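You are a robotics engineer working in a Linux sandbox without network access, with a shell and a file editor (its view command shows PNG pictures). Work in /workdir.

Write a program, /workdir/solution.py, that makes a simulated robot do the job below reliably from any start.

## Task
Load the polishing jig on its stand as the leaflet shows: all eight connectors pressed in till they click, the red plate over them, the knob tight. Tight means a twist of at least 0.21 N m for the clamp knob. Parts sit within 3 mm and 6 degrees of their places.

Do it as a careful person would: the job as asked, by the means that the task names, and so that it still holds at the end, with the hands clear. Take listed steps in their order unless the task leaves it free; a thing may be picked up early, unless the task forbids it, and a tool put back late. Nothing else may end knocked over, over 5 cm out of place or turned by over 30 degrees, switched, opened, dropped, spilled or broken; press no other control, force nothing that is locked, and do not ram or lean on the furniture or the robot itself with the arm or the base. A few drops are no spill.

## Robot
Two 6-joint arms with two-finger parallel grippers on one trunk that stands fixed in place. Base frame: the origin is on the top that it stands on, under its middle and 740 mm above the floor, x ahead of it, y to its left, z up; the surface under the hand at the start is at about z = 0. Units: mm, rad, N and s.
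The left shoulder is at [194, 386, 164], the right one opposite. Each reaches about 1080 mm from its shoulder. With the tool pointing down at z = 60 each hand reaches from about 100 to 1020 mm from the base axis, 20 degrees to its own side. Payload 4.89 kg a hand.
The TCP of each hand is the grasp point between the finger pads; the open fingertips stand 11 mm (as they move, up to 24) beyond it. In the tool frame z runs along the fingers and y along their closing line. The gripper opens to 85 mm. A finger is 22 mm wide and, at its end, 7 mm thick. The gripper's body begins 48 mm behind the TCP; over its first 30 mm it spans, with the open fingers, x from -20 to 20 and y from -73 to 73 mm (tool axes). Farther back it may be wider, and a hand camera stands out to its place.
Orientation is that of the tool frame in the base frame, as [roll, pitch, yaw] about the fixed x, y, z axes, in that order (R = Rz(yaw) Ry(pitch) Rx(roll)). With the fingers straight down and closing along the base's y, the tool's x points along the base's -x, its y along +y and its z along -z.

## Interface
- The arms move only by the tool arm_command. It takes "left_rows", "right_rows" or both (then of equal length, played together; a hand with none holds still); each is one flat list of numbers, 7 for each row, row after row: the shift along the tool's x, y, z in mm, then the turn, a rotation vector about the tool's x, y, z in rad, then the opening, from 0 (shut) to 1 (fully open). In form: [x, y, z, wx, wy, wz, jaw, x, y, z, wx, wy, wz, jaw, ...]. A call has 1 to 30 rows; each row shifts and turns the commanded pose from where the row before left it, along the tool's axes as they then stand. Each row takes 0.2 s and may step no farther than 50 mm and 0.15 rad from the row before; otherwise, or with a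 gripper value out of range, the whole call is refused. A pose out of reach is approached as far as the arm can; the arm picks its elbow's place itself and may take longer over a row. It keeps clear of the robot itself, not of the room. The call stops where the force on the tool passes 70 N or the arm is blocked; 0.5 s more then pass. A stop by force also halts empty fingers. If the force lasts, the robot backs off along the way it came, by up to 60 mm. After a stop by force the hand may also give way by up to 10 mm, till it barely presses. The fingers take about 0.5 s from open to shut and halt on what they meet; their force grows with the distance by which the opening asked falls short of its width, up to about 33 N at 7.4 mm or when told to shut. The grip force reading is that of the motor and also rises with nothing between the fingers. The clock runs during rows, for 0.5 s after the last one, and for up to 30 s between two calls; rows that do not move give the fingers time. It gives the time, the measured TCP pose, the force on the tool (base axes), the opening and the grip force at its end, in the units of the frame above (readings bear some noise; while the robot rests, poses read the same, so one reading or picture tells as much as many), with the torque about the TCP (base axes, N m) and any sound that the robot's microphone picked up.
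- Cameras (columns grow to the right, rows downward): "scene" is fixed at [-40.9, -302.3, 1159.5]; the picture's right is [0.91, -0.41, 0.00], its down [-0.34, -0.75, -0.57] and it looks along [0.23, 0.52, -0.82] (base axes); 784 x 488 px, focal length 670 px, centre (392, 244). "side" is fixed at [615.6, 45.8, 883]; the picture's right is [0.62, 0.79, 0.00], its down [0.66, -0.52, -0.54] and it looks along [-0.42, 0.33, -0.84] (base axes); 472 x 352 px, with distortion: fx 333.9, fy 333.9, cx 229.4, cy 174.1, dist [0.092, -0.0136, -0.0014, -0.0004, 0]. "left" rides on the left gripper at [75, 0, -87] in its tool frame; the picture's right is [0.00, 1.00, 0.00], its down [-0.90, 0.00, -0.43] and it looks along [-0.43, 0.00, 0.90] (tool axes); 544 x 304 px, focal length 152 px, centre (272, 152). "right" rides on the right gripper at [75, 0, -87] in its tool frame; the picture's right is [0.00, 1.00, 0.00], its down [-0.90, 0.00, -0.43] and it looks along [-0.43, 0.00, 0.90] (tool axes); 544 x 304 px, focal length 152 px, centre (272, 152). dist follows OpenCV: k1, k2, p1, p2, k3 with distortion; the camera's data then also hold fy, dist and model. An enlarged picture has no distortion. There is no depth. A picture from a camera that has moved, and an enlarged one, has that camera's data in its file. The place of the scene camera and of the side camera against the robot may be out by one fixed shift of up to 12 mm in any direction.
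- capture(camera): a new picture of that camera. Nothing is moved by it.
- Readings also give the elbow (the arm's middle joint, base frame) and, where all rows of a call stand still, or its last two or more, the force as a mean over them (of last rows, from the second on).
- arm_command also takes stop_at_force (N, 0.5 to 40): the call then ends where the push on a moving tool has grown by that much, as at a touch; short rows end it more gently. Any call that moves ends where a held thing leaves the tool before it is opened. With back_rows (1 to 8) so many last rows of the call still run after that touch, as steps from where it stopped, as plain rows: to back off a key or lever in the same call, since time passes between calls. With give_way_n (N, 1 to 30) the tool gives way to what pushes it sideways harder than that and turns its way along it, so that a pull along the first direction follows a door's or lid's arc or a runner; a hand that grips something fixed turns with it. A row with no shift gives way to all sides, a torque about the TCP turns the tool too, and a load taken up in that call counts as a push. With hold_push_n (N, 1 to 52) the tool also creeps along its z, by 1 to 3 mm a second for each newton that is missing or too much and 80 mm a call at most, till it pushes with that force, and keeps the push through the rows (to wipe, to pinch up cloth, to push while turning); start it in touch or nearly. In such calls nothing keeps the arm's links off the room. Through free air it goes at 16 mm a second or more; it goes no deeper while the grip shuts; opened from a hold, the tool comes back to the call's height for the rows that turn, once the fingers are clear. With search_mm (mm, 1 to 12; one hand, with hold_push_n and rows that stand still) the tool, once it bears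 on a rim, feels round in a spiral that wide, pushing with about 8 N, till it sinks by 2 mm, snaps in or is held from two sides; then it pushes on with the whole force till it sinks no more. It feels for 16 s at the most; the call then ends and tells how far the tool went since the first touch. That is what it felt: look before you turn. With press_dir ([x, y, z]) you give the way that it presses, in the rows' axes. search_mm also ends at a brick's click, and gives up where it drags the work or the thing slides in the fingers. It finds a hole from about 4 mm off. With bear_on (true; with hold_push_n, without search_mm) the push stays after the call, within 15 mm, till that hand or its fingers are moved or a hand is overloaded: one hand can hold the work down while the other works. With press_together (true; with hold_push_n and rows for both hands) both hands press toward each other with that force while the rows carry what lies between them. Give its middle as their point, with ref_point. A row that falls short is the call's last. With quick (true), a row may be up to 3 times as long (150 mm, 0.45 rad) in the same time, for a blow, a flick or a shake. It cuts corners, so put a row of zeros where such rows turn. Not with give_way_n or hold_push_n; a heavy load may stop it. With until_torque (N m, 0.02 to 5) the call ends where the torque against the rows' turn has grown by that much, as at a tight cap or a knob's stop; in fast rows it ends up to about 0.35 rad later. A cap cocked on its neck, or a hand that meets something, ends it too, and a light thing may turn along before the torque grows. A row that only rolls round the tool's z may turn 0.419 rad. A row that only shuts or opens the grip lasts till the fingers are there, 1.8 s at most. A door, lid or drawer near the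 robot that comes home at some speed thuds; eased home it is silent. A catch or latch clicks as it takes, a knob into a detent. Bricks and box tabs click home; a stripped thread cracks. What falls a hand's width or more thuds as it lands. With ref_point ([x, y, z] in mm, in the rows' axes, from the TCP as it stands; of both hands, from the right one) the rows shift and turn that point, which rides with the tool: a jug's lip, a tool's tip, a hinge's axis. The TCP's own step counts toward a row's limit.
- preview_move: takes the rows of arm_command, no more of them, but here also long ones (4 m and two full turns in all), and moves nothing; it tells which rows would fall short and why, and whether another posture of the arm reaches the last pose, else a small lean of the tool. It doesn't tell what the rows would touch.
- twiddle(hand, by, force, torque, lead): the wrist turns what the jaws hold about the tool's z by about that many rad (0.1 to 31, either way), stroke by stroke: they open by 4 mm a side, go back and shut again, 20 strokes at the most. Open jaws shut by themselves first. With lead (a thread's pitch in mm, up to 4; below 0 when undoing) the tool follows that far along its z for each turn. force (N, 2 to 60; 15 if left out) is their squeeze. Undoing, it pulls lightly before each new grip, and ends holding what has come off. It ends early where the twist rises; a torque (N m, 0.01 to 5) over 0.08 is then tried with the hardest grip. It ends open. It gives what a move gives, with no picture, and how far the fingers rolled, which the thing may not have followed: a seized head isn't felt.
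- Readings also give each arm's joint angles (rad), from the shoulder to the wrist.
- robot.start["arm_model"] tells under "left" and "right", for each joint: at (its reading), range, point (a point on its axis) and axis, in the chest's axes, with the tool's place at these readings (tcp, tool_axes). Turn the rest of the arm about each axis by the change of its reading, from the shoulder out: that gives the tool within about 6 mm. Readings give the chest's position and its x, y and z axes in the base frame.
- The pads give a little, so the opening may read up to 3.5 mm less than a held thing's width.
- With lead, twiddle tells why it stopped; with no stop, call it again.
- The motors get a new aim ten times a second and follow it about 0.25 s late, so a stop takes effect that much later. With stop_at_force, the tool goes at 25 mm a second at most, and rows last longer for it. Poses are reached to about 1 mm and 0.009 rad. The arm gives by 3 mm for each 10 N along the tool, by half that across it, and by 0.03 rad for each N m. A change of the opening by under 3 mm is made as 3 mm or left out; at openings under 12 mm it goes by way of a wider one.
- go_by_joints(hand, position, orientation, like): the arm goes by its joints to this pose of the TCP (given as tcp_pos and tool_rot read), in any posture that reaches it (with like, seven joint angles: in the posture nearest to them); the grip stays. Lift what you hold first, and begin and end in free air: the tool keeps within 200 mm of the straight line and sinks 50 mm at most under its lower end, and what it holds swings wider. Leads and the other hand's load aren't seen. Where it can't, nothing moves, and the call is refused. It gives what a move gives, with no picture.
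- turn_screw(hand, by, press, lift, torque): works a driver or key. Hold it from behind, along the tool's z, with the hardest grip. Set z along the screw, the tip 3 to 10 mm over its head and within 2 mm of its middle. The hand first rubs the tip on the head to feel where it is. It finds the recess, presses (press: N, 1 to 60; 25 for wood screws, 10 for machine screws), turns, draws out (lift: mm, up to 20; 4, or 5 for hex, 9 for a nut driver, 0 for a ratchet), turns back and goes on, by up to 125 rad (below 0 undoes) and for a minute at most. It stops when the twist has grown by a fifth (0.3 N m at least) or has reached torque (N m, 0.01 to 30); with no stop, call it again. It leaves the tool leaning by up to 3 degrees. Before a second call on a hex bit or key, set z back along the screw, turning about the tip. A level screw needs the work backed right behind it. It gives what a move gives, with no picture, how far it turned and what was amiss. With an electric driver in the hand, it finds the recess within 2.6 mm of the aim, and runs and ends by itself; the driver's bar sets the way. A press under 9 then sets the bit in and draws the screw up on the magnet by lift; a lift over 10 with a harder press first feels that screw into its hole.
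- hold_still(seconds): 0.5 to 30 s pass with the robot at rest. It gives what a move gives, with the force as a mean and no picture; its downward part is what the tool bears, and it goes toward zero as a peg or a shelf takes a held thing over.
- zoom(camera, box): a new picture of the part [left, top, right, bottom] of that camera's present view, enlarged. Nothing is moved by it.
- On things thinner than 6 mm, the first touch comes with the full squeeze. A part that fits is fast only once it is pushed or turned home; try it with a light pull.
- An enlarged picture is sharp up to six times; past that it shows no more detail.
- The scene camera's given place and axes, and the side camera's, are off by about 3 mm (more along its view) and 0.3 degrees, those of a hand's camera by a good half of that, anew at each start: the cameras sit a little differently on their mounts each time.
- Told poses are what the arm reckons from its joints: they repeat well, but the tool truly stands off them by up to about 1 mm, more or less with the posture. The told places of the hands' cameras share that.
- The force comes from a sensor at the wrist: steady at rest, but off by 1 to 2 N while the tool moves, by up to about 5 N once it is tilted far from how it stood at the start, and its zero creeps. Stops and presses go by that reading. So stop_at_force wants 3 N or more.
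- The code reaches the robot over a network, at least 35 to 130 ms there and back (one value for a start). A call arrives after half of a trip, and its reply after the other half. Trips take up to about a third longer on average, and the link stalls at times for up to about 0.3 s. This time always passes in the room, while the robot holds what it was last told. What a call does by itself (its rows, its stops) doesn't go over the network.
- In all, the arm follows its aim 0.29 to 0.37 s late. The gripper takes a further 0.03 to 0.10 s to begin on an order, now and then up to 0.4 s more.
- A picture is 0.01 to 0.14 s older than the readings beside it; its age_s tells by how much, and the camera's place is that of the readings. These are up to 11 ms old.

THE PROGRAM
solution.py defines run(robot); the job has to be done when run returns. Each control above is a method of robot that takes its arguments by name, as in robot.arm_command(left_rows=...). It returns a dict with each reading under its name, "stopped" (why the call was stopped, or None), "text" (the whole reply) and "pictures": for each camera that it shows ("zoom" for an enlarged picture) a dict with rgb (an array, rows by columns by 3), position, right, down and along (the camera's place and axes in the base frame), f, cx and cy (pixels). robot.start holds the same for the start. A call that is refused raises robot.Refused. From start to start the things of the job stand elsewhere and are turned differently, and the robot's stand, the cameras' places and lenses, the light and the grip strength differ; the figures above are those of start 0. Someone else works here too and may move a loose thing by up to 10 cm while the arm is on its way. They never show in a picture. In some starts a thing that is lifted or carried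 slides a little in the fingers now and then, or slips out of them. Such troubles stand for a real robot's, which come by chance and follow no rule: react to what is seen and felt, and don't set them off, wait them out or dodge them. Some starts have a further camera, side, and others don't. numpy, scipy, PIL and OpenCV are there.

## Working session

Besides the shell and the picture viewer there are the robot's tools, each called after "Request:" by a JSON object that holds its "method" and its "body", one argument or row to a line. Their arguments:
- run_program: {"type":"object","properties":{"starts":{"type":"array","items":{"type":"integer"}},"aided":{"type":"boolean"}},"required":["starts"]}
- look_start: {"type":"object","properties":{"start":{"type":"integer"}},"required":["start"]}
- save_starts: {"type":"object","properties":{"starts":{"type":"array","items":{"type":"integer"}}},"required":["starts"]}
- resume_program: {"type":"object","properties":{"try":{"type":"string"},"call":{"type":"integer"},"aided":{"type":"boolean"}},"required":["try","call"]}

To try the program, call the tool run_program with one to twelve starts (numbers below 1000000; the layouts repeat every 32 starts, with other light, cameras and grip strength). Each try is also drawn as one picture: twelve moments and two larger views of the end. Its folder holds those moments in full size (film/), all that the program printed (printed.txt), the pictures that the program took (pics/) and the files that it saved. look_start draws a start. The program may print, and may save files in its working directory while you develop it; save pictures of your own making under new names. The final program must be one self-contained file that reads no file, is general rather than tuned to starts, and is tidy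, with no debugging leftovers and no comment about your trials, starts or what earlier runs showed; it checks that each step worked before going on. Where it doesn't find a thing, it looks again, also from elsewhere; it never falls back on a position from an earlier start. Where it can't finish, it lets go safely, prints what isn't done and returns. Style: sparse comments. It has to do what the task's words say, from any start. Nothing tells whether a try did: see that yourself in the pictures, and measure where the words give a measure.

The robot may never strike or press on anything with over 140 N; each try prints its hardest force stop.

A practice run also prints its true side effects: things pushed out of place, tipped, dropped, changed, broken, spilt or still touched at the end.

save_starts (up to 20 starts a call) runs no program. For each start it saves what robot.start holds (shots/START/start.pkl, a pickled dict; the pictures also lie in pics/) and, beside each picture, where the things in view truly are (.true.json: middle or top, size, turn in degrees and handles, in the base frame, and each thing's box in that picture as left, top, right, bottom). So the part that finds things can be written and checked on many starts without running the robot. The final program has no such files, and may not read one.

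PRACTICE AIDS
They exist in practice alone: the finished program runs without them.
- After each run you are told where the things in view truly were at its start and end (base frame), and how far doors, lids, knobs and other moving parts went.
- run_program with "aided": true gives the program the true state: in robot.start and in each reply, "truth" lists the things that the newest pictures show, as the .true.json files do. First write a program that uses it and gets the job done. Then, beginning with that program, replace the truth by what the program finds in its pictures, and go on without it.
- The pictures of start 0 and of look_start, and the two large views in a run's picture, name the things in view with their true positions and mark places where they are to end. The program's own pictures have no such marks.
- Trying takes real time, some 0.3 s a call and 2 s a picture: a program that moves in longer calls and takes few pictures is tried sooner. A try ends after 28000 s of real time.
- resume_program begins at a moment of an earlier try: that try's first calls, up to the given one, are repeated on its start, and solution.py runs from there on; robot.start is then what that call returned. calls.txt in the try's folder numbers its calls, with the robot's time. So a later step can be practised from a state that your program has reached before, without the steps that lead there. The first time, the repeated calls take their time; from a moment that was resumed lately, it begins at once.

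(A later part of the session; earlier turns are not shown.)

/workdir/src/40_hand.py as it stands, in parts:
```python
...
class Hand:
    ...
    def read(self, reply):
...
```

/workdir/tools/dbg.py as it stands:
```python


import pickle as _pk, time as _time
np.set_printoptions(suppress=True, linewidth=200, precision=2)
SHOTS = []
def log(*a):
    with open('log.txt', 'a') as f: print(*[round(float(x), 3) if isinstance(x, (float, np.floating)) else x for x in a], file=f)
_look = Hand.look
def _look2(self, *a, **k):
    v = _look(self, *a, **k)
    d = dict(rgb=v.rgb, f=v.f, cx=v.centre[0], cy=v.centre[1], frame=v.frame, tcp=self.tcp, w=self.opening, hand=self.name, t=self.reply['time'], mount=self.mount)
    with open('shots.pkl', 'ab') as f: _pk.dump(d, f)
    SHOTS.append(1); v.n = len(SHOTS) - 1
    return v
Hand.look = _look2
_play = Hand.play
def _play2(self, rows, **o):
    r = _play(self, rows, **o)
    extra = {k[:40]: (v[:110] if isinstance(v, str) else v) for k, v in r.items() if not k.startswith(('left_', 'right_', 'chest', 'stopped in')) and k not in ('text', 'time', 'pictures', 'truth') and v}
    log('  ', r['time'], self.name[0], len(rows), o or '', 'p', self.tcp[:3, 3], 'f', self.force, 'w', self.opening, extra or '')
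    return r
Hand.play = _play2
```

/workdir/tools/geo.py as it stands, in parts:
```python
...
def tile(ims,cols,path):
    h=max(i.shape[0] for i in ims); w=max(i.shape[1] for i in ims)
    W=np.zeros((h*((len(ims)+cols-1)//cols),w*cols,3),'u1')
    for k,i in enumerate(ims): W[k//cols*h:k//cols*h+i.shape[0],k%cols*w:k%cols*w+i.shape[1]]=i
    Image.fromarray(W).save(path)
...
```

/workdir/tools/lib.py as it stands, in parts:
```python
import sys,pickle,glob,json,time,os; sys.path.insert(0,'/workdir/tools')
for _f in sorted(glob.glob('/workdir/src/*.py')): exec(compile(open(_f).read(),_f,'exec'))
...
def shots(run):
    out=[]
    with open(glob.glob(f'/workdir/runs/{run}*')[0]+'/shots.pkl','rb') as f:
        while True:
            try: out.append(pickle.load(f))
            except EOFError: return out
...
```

```bash
cd /workdir; grep -v -E '^   [0-9.]+ [lr] [0-9]+  p .* w [0-9.]+ $' $(ls -d runs/* | tail -1)/log.txt | cut -c1-620
```

```text
   0.9 l 1  p [473.1 -38.7 330.3] f [-0.1 -0.6 -0.2] w 85.1 {"left joints allow a turn about the tool'": [3.665, -2.443]}
   1.9 r 1  p [ 499.5 -559.   329.9] f [-1.  0.  0.] w 85.1 {'right joints allow a turn about the tool': [3.665, -2.443]}
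   5.1 l 12  p [379.  419.9 329.9] f [0.3 0.2 0. ] w 85.1 {"left joints allow a turn about the tool'": [2.618, -3.491]}
   7.9 r 10  p [ 379.2 -199.8  329.7] f [-0.6 -0.5  0.8] w 85.1 {'right joints allow a turn about the tool': [2.793, -3.316]}
   10.2 r 8  p [329.4  60.3 200. ] f [-0.5 -0.8  0.6] w 85.1 {'right joints allow a turn about the tool': [2.094, -3.84]}
   12.3 r 1  p [329.7  60.2 200.2] f [-0.41 -0.98  0.63] w 85.1 {'right joints allow a turn about the tool': [2.094, -3.84]}
cal True [ 2.37  1.82 -2.13]
   14.2 r 5  p [300.5 -79.  110.3] f [-0.8 -0.4  0.9] w 85.1 {'right joints allow a turn about the tool': [2.443, -3.665]}
  view 1 [299.84 -79.17  -0.07] yaw 90.02 lean 0.00 0.991 230
measure [299.84 -79.16  -0.08] yaw 90.02 lean 0.00 0.991 230
   17.3 r 5  p [194.3  74.1 110. ] f [-1.  -0.5  0.8] w 85.1 {'right joints allow a turn about the tool': [1.571, -4.363]}
  view 2 [194.    74.65   0.78] yaw 69.48 lean 0.00 0.973 627
measure [193.99  74.66   0.78] yaw 69.48 lean 0.00 0.973 627
   20.4 r 1  p [194.3  74.  110. ] f [-0.58 -0.7   0.76] w 29.5 {'right joints allow a turn about the tool': [1.571, -4.363]}
   21.3 r 1  p [194.9  74.9 114.2] f [-1.2 -0.3  0.4] w 29.5 {'right joints allow a turn about the tool': [1.571, -4.363]}
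   23.1 r 5  p [194.6  74.7  44.4] f [-0.2 -0.3  0.9] w 29.5 {'right joints allow a turn about the tool': [1.571, -4.363]}
   24.2 r 1  p [194.5  74.5  44.2] f [-1.07 -1.    1.41] w 18.0 {'right joints allow a turn about the tool': [1.571, -4.363]}
   26.0 r 5  p [194.2  74.   93.7] f [-0.9 -0.1 -2.8] w 18.0 {'right joints allow a turn about the tool': [1.571, -4.363]}
   27.8 r 5  p [303.  -77.4  91.4] f [-1.3  0.  -2.5] w 18.0 {'right joints allow a turn about the tool': [2.443, -3.665]}
   29.0 r 2  p [303.2 -76.8  77. ] f [-1.2 -0.3 -2.4] w 18.0 {'right joints allow a turn about the tool': [2.443, -3.665]}
   35.7 r 5 {'hold_push_n': 12, 'search_mm': 5} p [301.4 -79.8  65.5] f [-2.71 -1.17  5.42] w 18.0 {'stopped': 'stopped in row 5 (right hand): it sank and bears again, or is held from two sides; the commanded pose is now t', 'right joints allow a turn about the tool': [2.443, -3.665], 'the right tool went since the first touc': [-2.0, -3.0, -6.0]}
bottom [300.65 -79.74  22.09]
   36.8 r 1  p [301.5 -79.8  65.5] f [-0.77 -0.03  0.45] w 30.4 {'right joints allow a turn about the tool': [2.443, -3.665]}
   38.4 r 4  p [302.3 -77.2 135.9] f [-1.3  0.  -0.2] w 30.4 {'right joints allow a turn about the tool': [2.443, -3.665]}
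   39.4 r 1  p [300.  -79.1 125.6] f [-0.2 -0.4 -0.1] w 30.4 {'right joints allow a turn about the tool': [2.269, -3.665]}
  view 3 [300.52 -79.68  22.75] yaw 89.98 lean 0.00 0.971 549
measure [300.52 -79.67  22.75] yaw 89.98 lean 0.00 0.971 549
   42.8 r 6  p [ 348.9 -297.   139.9] f [-0.9  0.1  0.2] w 30.4 {'right joints allow a turn about the tool': [2.967, -2.967]}
  view 4 [ 274.34 -297.22    0.58] yaw 82.10 lean 0.00 0.914 395
measure [ 274.34 -297.23    0.6 ] yaw 82.10 lean 0.00 0.919 395
   45.4 r 2  p [ 329.8 -300.2  199.7] f [-1.  -0.1  0.4] w 30.4 {'right joints allow a turn about the tool': [2.967, -2.967]}
   46.6 r 1  p [ 330.1 -300.   199.9] f [-0.85 -0.05  0.33] w 16.4 {'right joints allow a turn about the tool': [2.967, -2.967]}
   48.0 r 3  p [ 310.2 -256.6  120.3] f [-1.  -0.8  0.6] w 16.4 {'right joints allow a turn about the tool': [2.793, -3.142]}
   49.8 r 5  p [ 310.2 -256.3   55.6] f [-0.7 -0.1  1.3] w 16.4 {'right joints allow a turn about the tool': [2.793, -3.142]}
   51.0 r 1  p [ 310.2 -256.3   55.6] f [-0.61  0.03  1.42] w 8.8 {'right joints allow a turn about the tool': [2.793, -3.142]}
grip 7 1 0.3 8.8 [-0.61  0.03  1.42]
   52.5 r 4  p [ 310.  -256.5   71. ] f [-0.8 -0.1 -0.1] w 8.8 {'right joints allow a turn about the tool': [2.793, -3.142]}
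   54.1 r 4  p [ 310.2 -256.4  130.7] f [-1.2 -1.   0.2] w 8.8 {'right joints allow a turn about the tool': [2.793, -3.142]}
   56.0 r 6  p [278.4 -51.2 139.5] f [-0.1 -1.6  0.8] w 8.8 {'right joints allow a turn about the tool': [2.443, -3.665]}
   57.6 r 4  p [278.5 -51.1  82.4] f [-0.3 -0.2  0.9] w 8.8 {'right joints allow a turn about the tool': [2.443, -3.665]}
   68.3 r 5 {'hold_push_n': 30, 'search_mm': 4, 'press_dir': [-0.29552020666133955, -1.224646799147353e-16, 0.9553364891256059]} p [275.7 -50.9  73.3] f [-0.79 -0.99  8.37] w 9.2 {'stopped': 'stopped in row 5 (right hand): it sank and bears again, or is held from two sides; the commanded pose is now t', 'right joints allow a turn about the tool': [2.443, -3.665], 'the right tool went since the first touc': [-2.8, 0.3, -2.9]}
end [-2.03  0.48  3.58] [-0.79 -0.99  8.37]
   69.5 r 1  p [275.3 -50.9  73.9] f [-0.56 -0.71  0.19] w 14.8 {'right joints allow a turn about the tool': [2.443, -3.665]}
   71.3 r 5  p [276.4 -51.4 140.1] f [-0.1 -0.5  0.5] w 14.8 {'right joints allow a turn about the tool': [2.443, -3.665]}
   72.3 r 1  p [276.5 -51.3 140. ] f [-0.21 -0.51  0.49] w 14.8 {'right joints allow a turn about the tool': [2.443, -3.665]}
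   74.3 r 6  p [ 308.1 -287.   121.3] f [-0.5 -0.1  1. ] w 14.8 {'right joints allow a turn about the tool': [2.967, -3.142]}
   76.1 r 5  p [ 308.  -287.1   56.1] f [-0.4 -0.6  1.2] w 14.8 {'right joints allow a turn about the tool': [2.967, -3.142]}
   77.2 r 1  p [ 308.1 -287.1   56.2] f [-0.42 -0.54  1.53] w 8.8 {'right joints allow a turn about the tool': [2.967, -3.142]}
grip 6 3 0.5 8.8 [-0.42 -0.54  1.53]
   78.8 r 4  p [ 308.3 -287.    71.4] f [-0.5 -0.4 -0.3] w 8.8 {'right joints allow a turn about the tool': [2.967, -3.142]}
   80.4 r 4  p [ 308.1 -286.9  131.5] f [-0.2 -0.2  0.1] w 8.8 {'right joints allow a turn about the tool': [2.967, -3.142]}
   82.1 r 5  p [ 280.2 -108.1  140.2] f [-0.1 -0.8  0.2] w 8.8 {'right joints allow a turn about the tool': [2.618, -3.316]}
   83.7 r 4  p [ 279.9 -107.7   83.3] f [ 0.  -0.7  0.7] w 8.8 {'right joints allow a turn about the tool': [2.618, -3.316]}
   93.1 r 5 {'hold_push_n': 30, 'search_mm': 4, 'press_dir': [-0.479425538604203, -1.224646799147353e-16, 0.8775825618903726]} p [ 282.  -110.2   76.5] f [-1.17 -0.52  8.8 ] w 9.2 {'stopped': 'stopped in row 5 (right hand): it sank and bears again, or is held from two sides; the commanded pose is now t', 'right joints allow a turn about the tool': [2.618, -3.316], 'the right tool went since the first touc': [2.1, -2.4, -1.8]}
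end [ 0.88 -2.25  7.18] [-1.17 -0.52  8.8 ]
   94.2 r 1  p [ 282.  -110.2   76.5] f [ 0.09 -0.15  0.35] w 14.8 {'right joints allow a turn about the tool': [2.618, -3.316]}
   96.0 r 5  p [ 281.6 -108.   139.8] f [-0.3 -0.7 -0.4] w 14.8 {'right joints allow a turn about the tool': [2.618, -3.316]}
skip 5
   97.2 r 1  p [ 281.8 -107.9  139.7] f [-0.21 -0.79 -0.29] w 14.8 {'right joints allow a turn about the tool': [2.618, -3.316]}
   99.1 r 6  p [ 291.9 -344.5  122.7] f [-0.9 -0.1  0.7] w 14.8 {'right joints allow a turn about the tool': [3.142, -2.793]}
   100.9 r 5  p [ 292.3 -345.    57.8] f [-0.7  0.4  0.9] w 14.8 {'right joints allow a turn about the tool': [3.142, -2.793]}
   102.1 r 1  p [ 292.3 -345.    57.8] f [-0.71  0.32  1.16] w 8.8 {'right joints allow a turn about the tool': [3.142, -2.793]}
grip 4 7 0 8.8 [-0.71  0.32  1.16]
   103.4 r 3  p [ 292.1 -345.    72.2] f [-0.5 -0.4  0.1] w 8.8 {'right joints allow a turn about the tool': [3.142, -2.793]}
   105.0 r 4  p [ 291.8 -344.7  132.2] f [-0.4 -0.8  0.6] w 8.8 {'right joints allow a turn about the tool': [3.142, -2.793]}
   107.4 r 8  p [329.1 -50.7 140.9] f [-0.8 -1.   0.4] w 8.8 {'right joints allow a turn about the tool': [2.269, -3.665]}
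   108.9 r 4  p [329.2 -51.   84. ] f [-0.7 -0.9  1.1] w 8.8 {'right joints allow a turn about the tool': [2.269, -3.665]}
   114.6 r 5 {'hold_push_n': 30, 'search_mm': 4, 'press_dir': [0.0, -1.2246467991473532e-16, 1.0]} p [329.8 -51.6  70.1] f [-1.77 -1.74 12.62] w 8.8 {'stopped': 'stopped in row 5 (right hand): it sank and bears again, or is held from two sides; the commanded pose is now t', 'right joints allow a turn about the tool': [2.269, -3.665], 'the right tool went since the first touc': [0.5, -0.4, -10.6], 'heard': 'snap'}
end [ 0.98 -0.2  -0.45] [-1.77 -1.74 12.62]
   115.8 r 1  p [329.8 -51.6  70. ] f [-1.04 -0.66  0.91] w 14.8 {'right joints allow a turn about the tool': [2.269, -3.665]}
   117.6 r 5  p [328.7 -51.2 140.8] f [-0.7 -0.4  0. ] w 14.8 {'right joints allow a turn about the tool': [2.269, -3.665]}
   118.6 r 1  p [328.6 -51.2 140.7] f [-0.82 -0.4   0.  ] w 14.8 {'right joints allow a turn about the tool': [2.269, -3.665]}
   121.6 r 11  p [ 256.9 -248.9  120.9] f [-0.3  0.2  1. ] w 14.8 {'right joints allow a turn about the tool': [4.189, -1.745]}
   123.4 r 5  p [ 256.8 -248.9   56.4] f [-0.3 -0.5  0.9] w 14.8 {'right joints allow a turn about the tool': [4.189, -1.745]}
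   124.5 r 1  p [ 256.8 -248.9   56.8] f [-0.59 -0.78  1.17] w 7.9 {'right joints allow a turn about the tool': [4.189, -1.745]}
grip 3 0 0 7.9 [-0.59 -0.78  1.17]
   126.1 r 4  p [ 256.9 -249.1   72.2] f [-0.7 -0.3 -0.1] w 7.9 {'right joints allow a turn about the tool': [4.189, -1.745]}
   127.7 r 4  p [ 256.5 -248.8  131.8] f [-0.9 -0.5 -0.1] w 7.9 {'right joints allow a turn about the tool': [4.189, -1.745]}
   133.0 r 23  p [300.1 -38.7 141.1] f [-0.6 -0.8  0.4] w 7.9 {'right joints allow a turn about the tool': [0.698, -5.236]}
   134.6 r 4  p [299.9 -39.6  84. ] f [-0.5 -0.6  0.4] w 7.9 {'right joints allow a turn about the tool': [0.698, -5.236]}
   140.6 r 5 {'hold_push_n': 30, 'search_mm': 4, 'press_dir': [0.0, -1.2246467991473532e-16, 1.0]} p [300.1 -39.8  69.1] f [-2.04 -1.82 12.48] w 7.9 {'stopped': 'stopped in row 5 (right hand): it sank and bears again, or is held from two sides; the commanded pose is now t', 'right joints allow a turn about the tool': [0.698, -5.236], 'the right tool went since the first touc': [0.2, -0.1, -10.8], 'heard': 'snap'}
end [-0.44 -0.13 -1.44] [-2.04 -1.82 12.48]
   141.8 r 1  p [300.1 -39.8  69. ] f [-0.95 -0.54  1.42] w 14.8 {'right joints allow a turn about the tool': [0.698, -5.236]}
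   143.6 r 5  p [300.6 -39.5 140.7] f [-0.7 -0.5  0. ] w 14.8 {'right joints allow a turn about the tool': [0.698, -5.236]}
   146.7 r 12  p [ 300.4 -149.5  150.7] f [-1.  -0.1  0.1] w 14.8 {'right joints allow a turn about the tool': [2.443, -3.491]}
   147.8 r 1  p [ 300.4 -149.3  150.6] f [-1.15 -0.12 -0.03] w 14.8 {'right joints allow a turn about the tool': [2.443, -3.491]}
   150.8 r 11  p [ 253.5 -278.7  121.8] f [-0.5 -0.3  0.2] w 14.8 {'right joints allow a turn about the tool': [4.363, -1.571]}
   152.5 r 5  p [ 253.5 -278.7   56.9] f [-0.7 -0.7  0.9] w 14.8 {'right joints allow a turn about the tool': [4.363, -1.571]}
   153.7 r 1  p [ 253.5 -278.7   57. ] f [-0.91 -0.56  0.99] w 7.9 {'right joints allow a turn about the tool': [4.363, -1.571]}
grip 2 2 0 7.9 [-0.91 -0.56  0.99]
   155.2 r 4  p [ 253.1 -278.6   72.2] f [-1.2 -0.4  0. ] w 7.9 {'right joints allow a turn about the tool': [4.363, -1.571]}
   156.8 r 4  p [ 253.1 -278.9  132.3] f [-1.  -0.1  0.1] w 7.9 {'right joints allow a turn about the tool': [4.363, -1.571]}
   158.6 r 5  p [260.9 -79.4 140.5] f [-0.8 -1.   0.3] w 7.9 {'right joints allow a turn about the tool': [3.84, -2.094]}
   160.2 r 4  p [261.1 -79.5  84.2] f [-0.6 -0.8  0.5] w 7.9 {'right joints allow a turn about the tool': [3.84, -2.094]}
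   166.0 r 5 {'hold_push_n': 30, 'search_mm': 4, 'press_dir': [0.0, -1.2246467991473532e-16, 1.0]} p [260.4 -79.1  70.4] f [-1.97 -1.31  9.71] w 7.9 {'stopped': 'stopped in row 5 (right hand): it sank and bears again, or is held from two sides; the commanded pose is now t', 'right joints allow a turn about the tool': [3.84, -2.094], 'the right tool went since the first touc': [-0.5, 0.4, -9.5], 'heard': 'snap'}
end [-0.12  0.56 -0.14] [-1.97 -1.31  9.71]
   167.1 r 1  p [260.4 -79.1  70.4] f [-0.3  -0.67  1.17] w 14.8 {'right joints allow a turn about the tool': [3.84, -2.094]}
   169.1 r 5  p [260.4 -79.3 140.6] f [-0.8 -1.   0.1] w 14.8 {'right joints allow a turn about the tool': [3.84, -2.094]}
   170.1 r 1  p [260.6 -79.3 140.5] f [-0.74 -0.69 -0.07] w 14.8 {'right joints allow a turn about the tool': [3.84, -2.094]}
   172.1 r 6  p [ 248.1 -308.1  121.1] f [-0.7 -0.5  0.7] w 14.8 {'right joints allow a turn about the tool': [4.538, -1.396]}
   173.9 r 5  p [ 248.9 -308.5   59.4] f [-0.7  0.   0.1] w 14.8 {'right joints allow a turn about the tool': [1.047, -1.396]}
   175.0 r 1  p [ 248.9 -308.5   59.4] f [-0.62  0.05  0.53] w 7.9 {'right joints allow a turn about the tool': [1.047, -1.396]}
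grip 1 4 0 7.9 [-0.62  0.05  0.53]
   176.6 r 4  p [ 248.5 -308.6   73.8] f [-0.6 -0.2  0.3] w 7.9 {'right joints allow a turn about the tool': [1.047, -1.396]}
   178.2 r 4  p [ 248.6 -308.5  134. ] f [-0.9 -0.1 -0.2] w 7.9 {'right joints allow a turn about the tool': [4.538, -1.396]}
   179.9 r 5  p [ 300.2 -119.4  142.8] f [-0.8 -1.  -0.3] w 7.9 {'right joints allow a turn about the tool': [4.014, -1.92]}
   181.5 r 4  p [ 300.1 -119.4   86.2] f [-0.2 -0.5  1. ] w 7.9 {'right joints allow a turn about the tool': [4.014, -1.92]}
   187.2 r 5 {'hold_push_n': 30, 'search_mm': 4, 'press_dir': [0.0, -1.2246467991473532e-16, 1.0]} p [ 300.6 -119.5   72.2] f [-1.65 -1.2   9.76] w 7.9 {'stopped': 'stopped in row 5 (right hand): it sank and bears again, or is held from two sides; the commanded pose is now t', 'right joints allow a turn about the tool': [4.014, -1.92], 'the right tool went since the first touc': [0.1, 0.2, -5.8], 'heard': 'snap'}
end [0.09 0.17 1.66] [-1.65 -1.2   9.76]
   188.4 r 1  p [ 300.6 -119.5   72.1] f [-0.14 -0.31  0.88] w 14.8 {'right joints allow a turn about the tool': [4.014, -1.92]}
   190.2 r 5  p [ 299.8 -119.7  140.7] f [-0.4 -0.6  0. ] w 14.8 {'right joints allow a turn about the tool': [4.014, -1.92]}
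skip 0
   193.4 r 12  p [300.6 -79.4 160.3] f [-0.1 -1.2 -0.1] w 14.8 {'right joints allow a turn about the tool': [2.443, -3.665]}
   194.7 r 1  p [300.6 -79.4 160.2] f [-0.24 -1.26  0.05] w 41.9 {'right joints allow a turn about the tool': [2.443, -3.665]}
   196.5 r 5  p [ 442.4 -192.3  130.2] f [-0.6  0.4  0.1] w 41.9 {'right joints allow a turn about the tool': [2.793, -3.142]}
  view 12 [ 443.55 -191.63    0.37] yaw -6.60 lean 0.00 0.935 232
measure [ 443.55 -191.63    0.39] yaw -6.60 lean 0.00 0.935 232
   199.9 r 7  p [ 443.7 -191.3   30.9] f [-0.2 -0.1  0.4] w 41.9 {'right joints allow a turn about the tool': [2.618, -3.316]}
   201.1 r 1  p [ 443.7 -191.5   30.9] f [-0.36 -0.09  0.54] w 28.1 {'right joints allow a turn about the tool': [2.618, -3.316]}
   204.2 r 6  p [ 443.5 -191.7  136. ] f [-0.6 -0.2 -0.1] w 28.1 {'right joints allow a turn about the tool': [2.618, -3.316]}
weight [-0.09  0.36 -0.7 ]
   207.1 r 5  p [300.5 -79.4 135.6] f [ 0.1 -0.9  0. ] w 28.1 {'right joints allow a turn about the tool': [2.443, -3.665]}
   208.4 r 3  p [300.7 -79.4 125.3] f [-0.4 -0.4 -0.2] w 28.1 {'right joints allow a turn about the tool': [2.443, -3.665]}
   211.0 r 11 {'stop_at_force': 5} p [301.1 -79.  120.1] f [-0.7  0.   0.1] w 28.1 {'stopped': 'stopped in row 4 (right hand): the force on the tool changed by as much as was asked; the commanded pose now l', 'right joints allow a turn about the tool': [2.443, -3.665]}
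end [ 0.58  0.67 34.28]
   219.4 r 5 {'hold_push_n': 12, 'search_mm': 4} p [303.  -80.1 113.4] f [-0.48  0.22  7.76] w 28.1 {'stopped': 'stopped in row 5 (right hand): it sank and bears again, or is held from two sides; the commanded pose is now t', 'right joints allow a turn about the tool': [2.443, -3.665], 'the right tool went since the first touc': [1.7, -0.7, -2.6]}
end [ 2.48 -0.43 27.58]
   220.6 r 1  p [303.  -80.1 113.4] f [-0.62  0.41  0.33] w 38.0 {'right joints allow a turn about the tool': [2.443, -3.665]}
   221.9 r 3  p [300.4 -79.8 156.2] f [-1.  -0.1  0.1] w 38.0 {'right joints allow a turn about the tool': [2.443, -3.665]}
   223.2 r 1  p [300.4 -79.7 156.3] f [-0.83 -0.13  0.18] w 43.9 {'right joints allow a turn about the tool': [2.443, -3.665]}
   224.8 r 4  p [ 352.7 -190.6  129.8] f [-1.1  0.   0.2] w 43.9 {'right joints allow a turn about the tool': [2.618, -3.316]}
  view 15 [ 293.84 -188.81    0.  ] yaw 0.00 lean 0.00 0.778 63
   227.2 r 2  p [ 292.9 -190.5  109.9] f [-0.3  0.1  0.3] w 43.9 {'right joints allow a turn about the tool': [2.618, -3.316]}
  view 16 [ 294.26 -188.91    0.  ] yaw 0.00 lean 0.00 0.729 96
measure [ 294.21 -188.88    0.  ] yaw 0.00 lean 0.00 0.599 162
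   230.4 r 6  p [ 294.2 -189.3   28.5] f [-1.3 -0.4  0.6] w 43.9 {'right joints allow a turn about the tool': [2.618, -3.316]}
   231.5 r 1  p [ 294.1 -189.2   29.5] f [-2.34 -0.6   2.81] w 29.2 {'right joints allow a turn about the tool': [2.618, -3.316]}
knob 29.2
   233.5 r 6  p [ 293.9 -189.5  133.4] f [-0.8 -0.3 -0.2] w 29.2 {'right joints allow a turn about the tool': [2.618, -3.316]}
   234.9 r 3  p [299.8 -79.5 134. ] f [-1.  -0.7  0.6] w 29.2 {'right joints allow a turn about the tool': [2.443, -3.665]}
   236.2 r 3  p [300.4 -79.9 124.3] f [-0.8 -0.3  0.9] w 29.2 {'right joints allow a turn about the tool': [2.443, -3.665]}
   239.6 r 13 {'stop_at_force': 4} p [300.5 -80.  114.4] f [-0.4  0.3  1. ] w 29.2 {'stopped': 'stopped in row 8 (right hand): the force on the tool changed by as much as was asked; the commanded pose now l', 'right joints allow a turn about the tool': [2.443, -3.665]}
end [-0.02 -0.33 -4.75]
KNOB READY 251.505
    R {'time': 270.1, 'right_tcp_pos': [300.0, -79.3, 112.8], 'right_tool_rot': [3.142, -0.005, -3.136], 'right_force': [-1.2, -0.3, 0.6], 'right_mean force': [-1.29, -0.24, 0.56], 'right_ft_torque': [0.05, -0.18, 0.0], 'right_opening': 43.9, 'right_grasp_force': 0.1, 'fingers rolled': 6.283, 'strokes': 4}
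    R {'time': 300.0, 'right_tcp_pos': [300.3, -79.1, 112.2], 'right_tool_rot': [-3.138, -0.009, -3.124], 'right_force': [-0.5, 0.0, 0.2], 'right_mean force': [-0.14, 0.02, 0.26], 'right_ft_torque': [0.04, -0.09, 0.01], 'right_opening': 43.9, 'right_grasp_force': 0.1, 'fingers rolled': 6.283, 'strokes': 4}
    R {'time': 328.9, 'right_tcp_pos': [300.1, -79.9, 111.5], 'right_tool_rot': [3.138, -0.028, -3.119], 'right_force': [-1.1, -0.1, 0.2], 'right_mean force': [-0.98, -0.15, 0.25], 'right_ft_torque': [0.05, -0.16, 0.02], 'right_opening': 43.9, 'right_grasp_force': 0.2, 'fingers rolled': 6.283, 'strokes': 4}
    R {'time': 360.3, 'right_tcp_pos': [300.6, -80.0, 110.7], 'right_tool_rot': [3.128, -0.037, -3.114], 'right_force': [-1.0, -0.5, 0.3], 'right_mean force': [-1.0, -0.55, 0.41], 'right_ft_torque': [0.09, -0.15, 0.02], 'right_opening': 43.9, 'fingers rolled': 6.283, 'strokes': 4}
   361.8 r 3  p [299.8 -79.8 190.8] f [-0.7  0.1 -0.2] w 43.9 {'right joints allow a turn about the tool': [2.443, -3.491]}
```

```bash
cd /workdir; python3 - <<'E'
t=open('/workdir/tools/dbg.py').read()
t=t.replace("'chest', 'stopped in'))","'chest', 'stopped in', 'left j', 'right j'))").replace("v[:110]","v[:90].replace('stopped in ', '').replace('the force on the tool changed by as much as was asked; the commanded pose now l', 'FORCE')").replace("o or '', 'p'","{k: v for k, v in o.items() if k != 'press_dir'} or '', 'p'")
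open('/workdir/tools/dbg.py','w').write(t)
import sys; sys.path.insert(0,'/workdir/tools')
from lib import *
S=shots('012')
tile([S[i]['rgb'] for i in (5,6,7,11,13,14,17,18,22)],3,'out/a.png')
E
```

```text
(no output)
```

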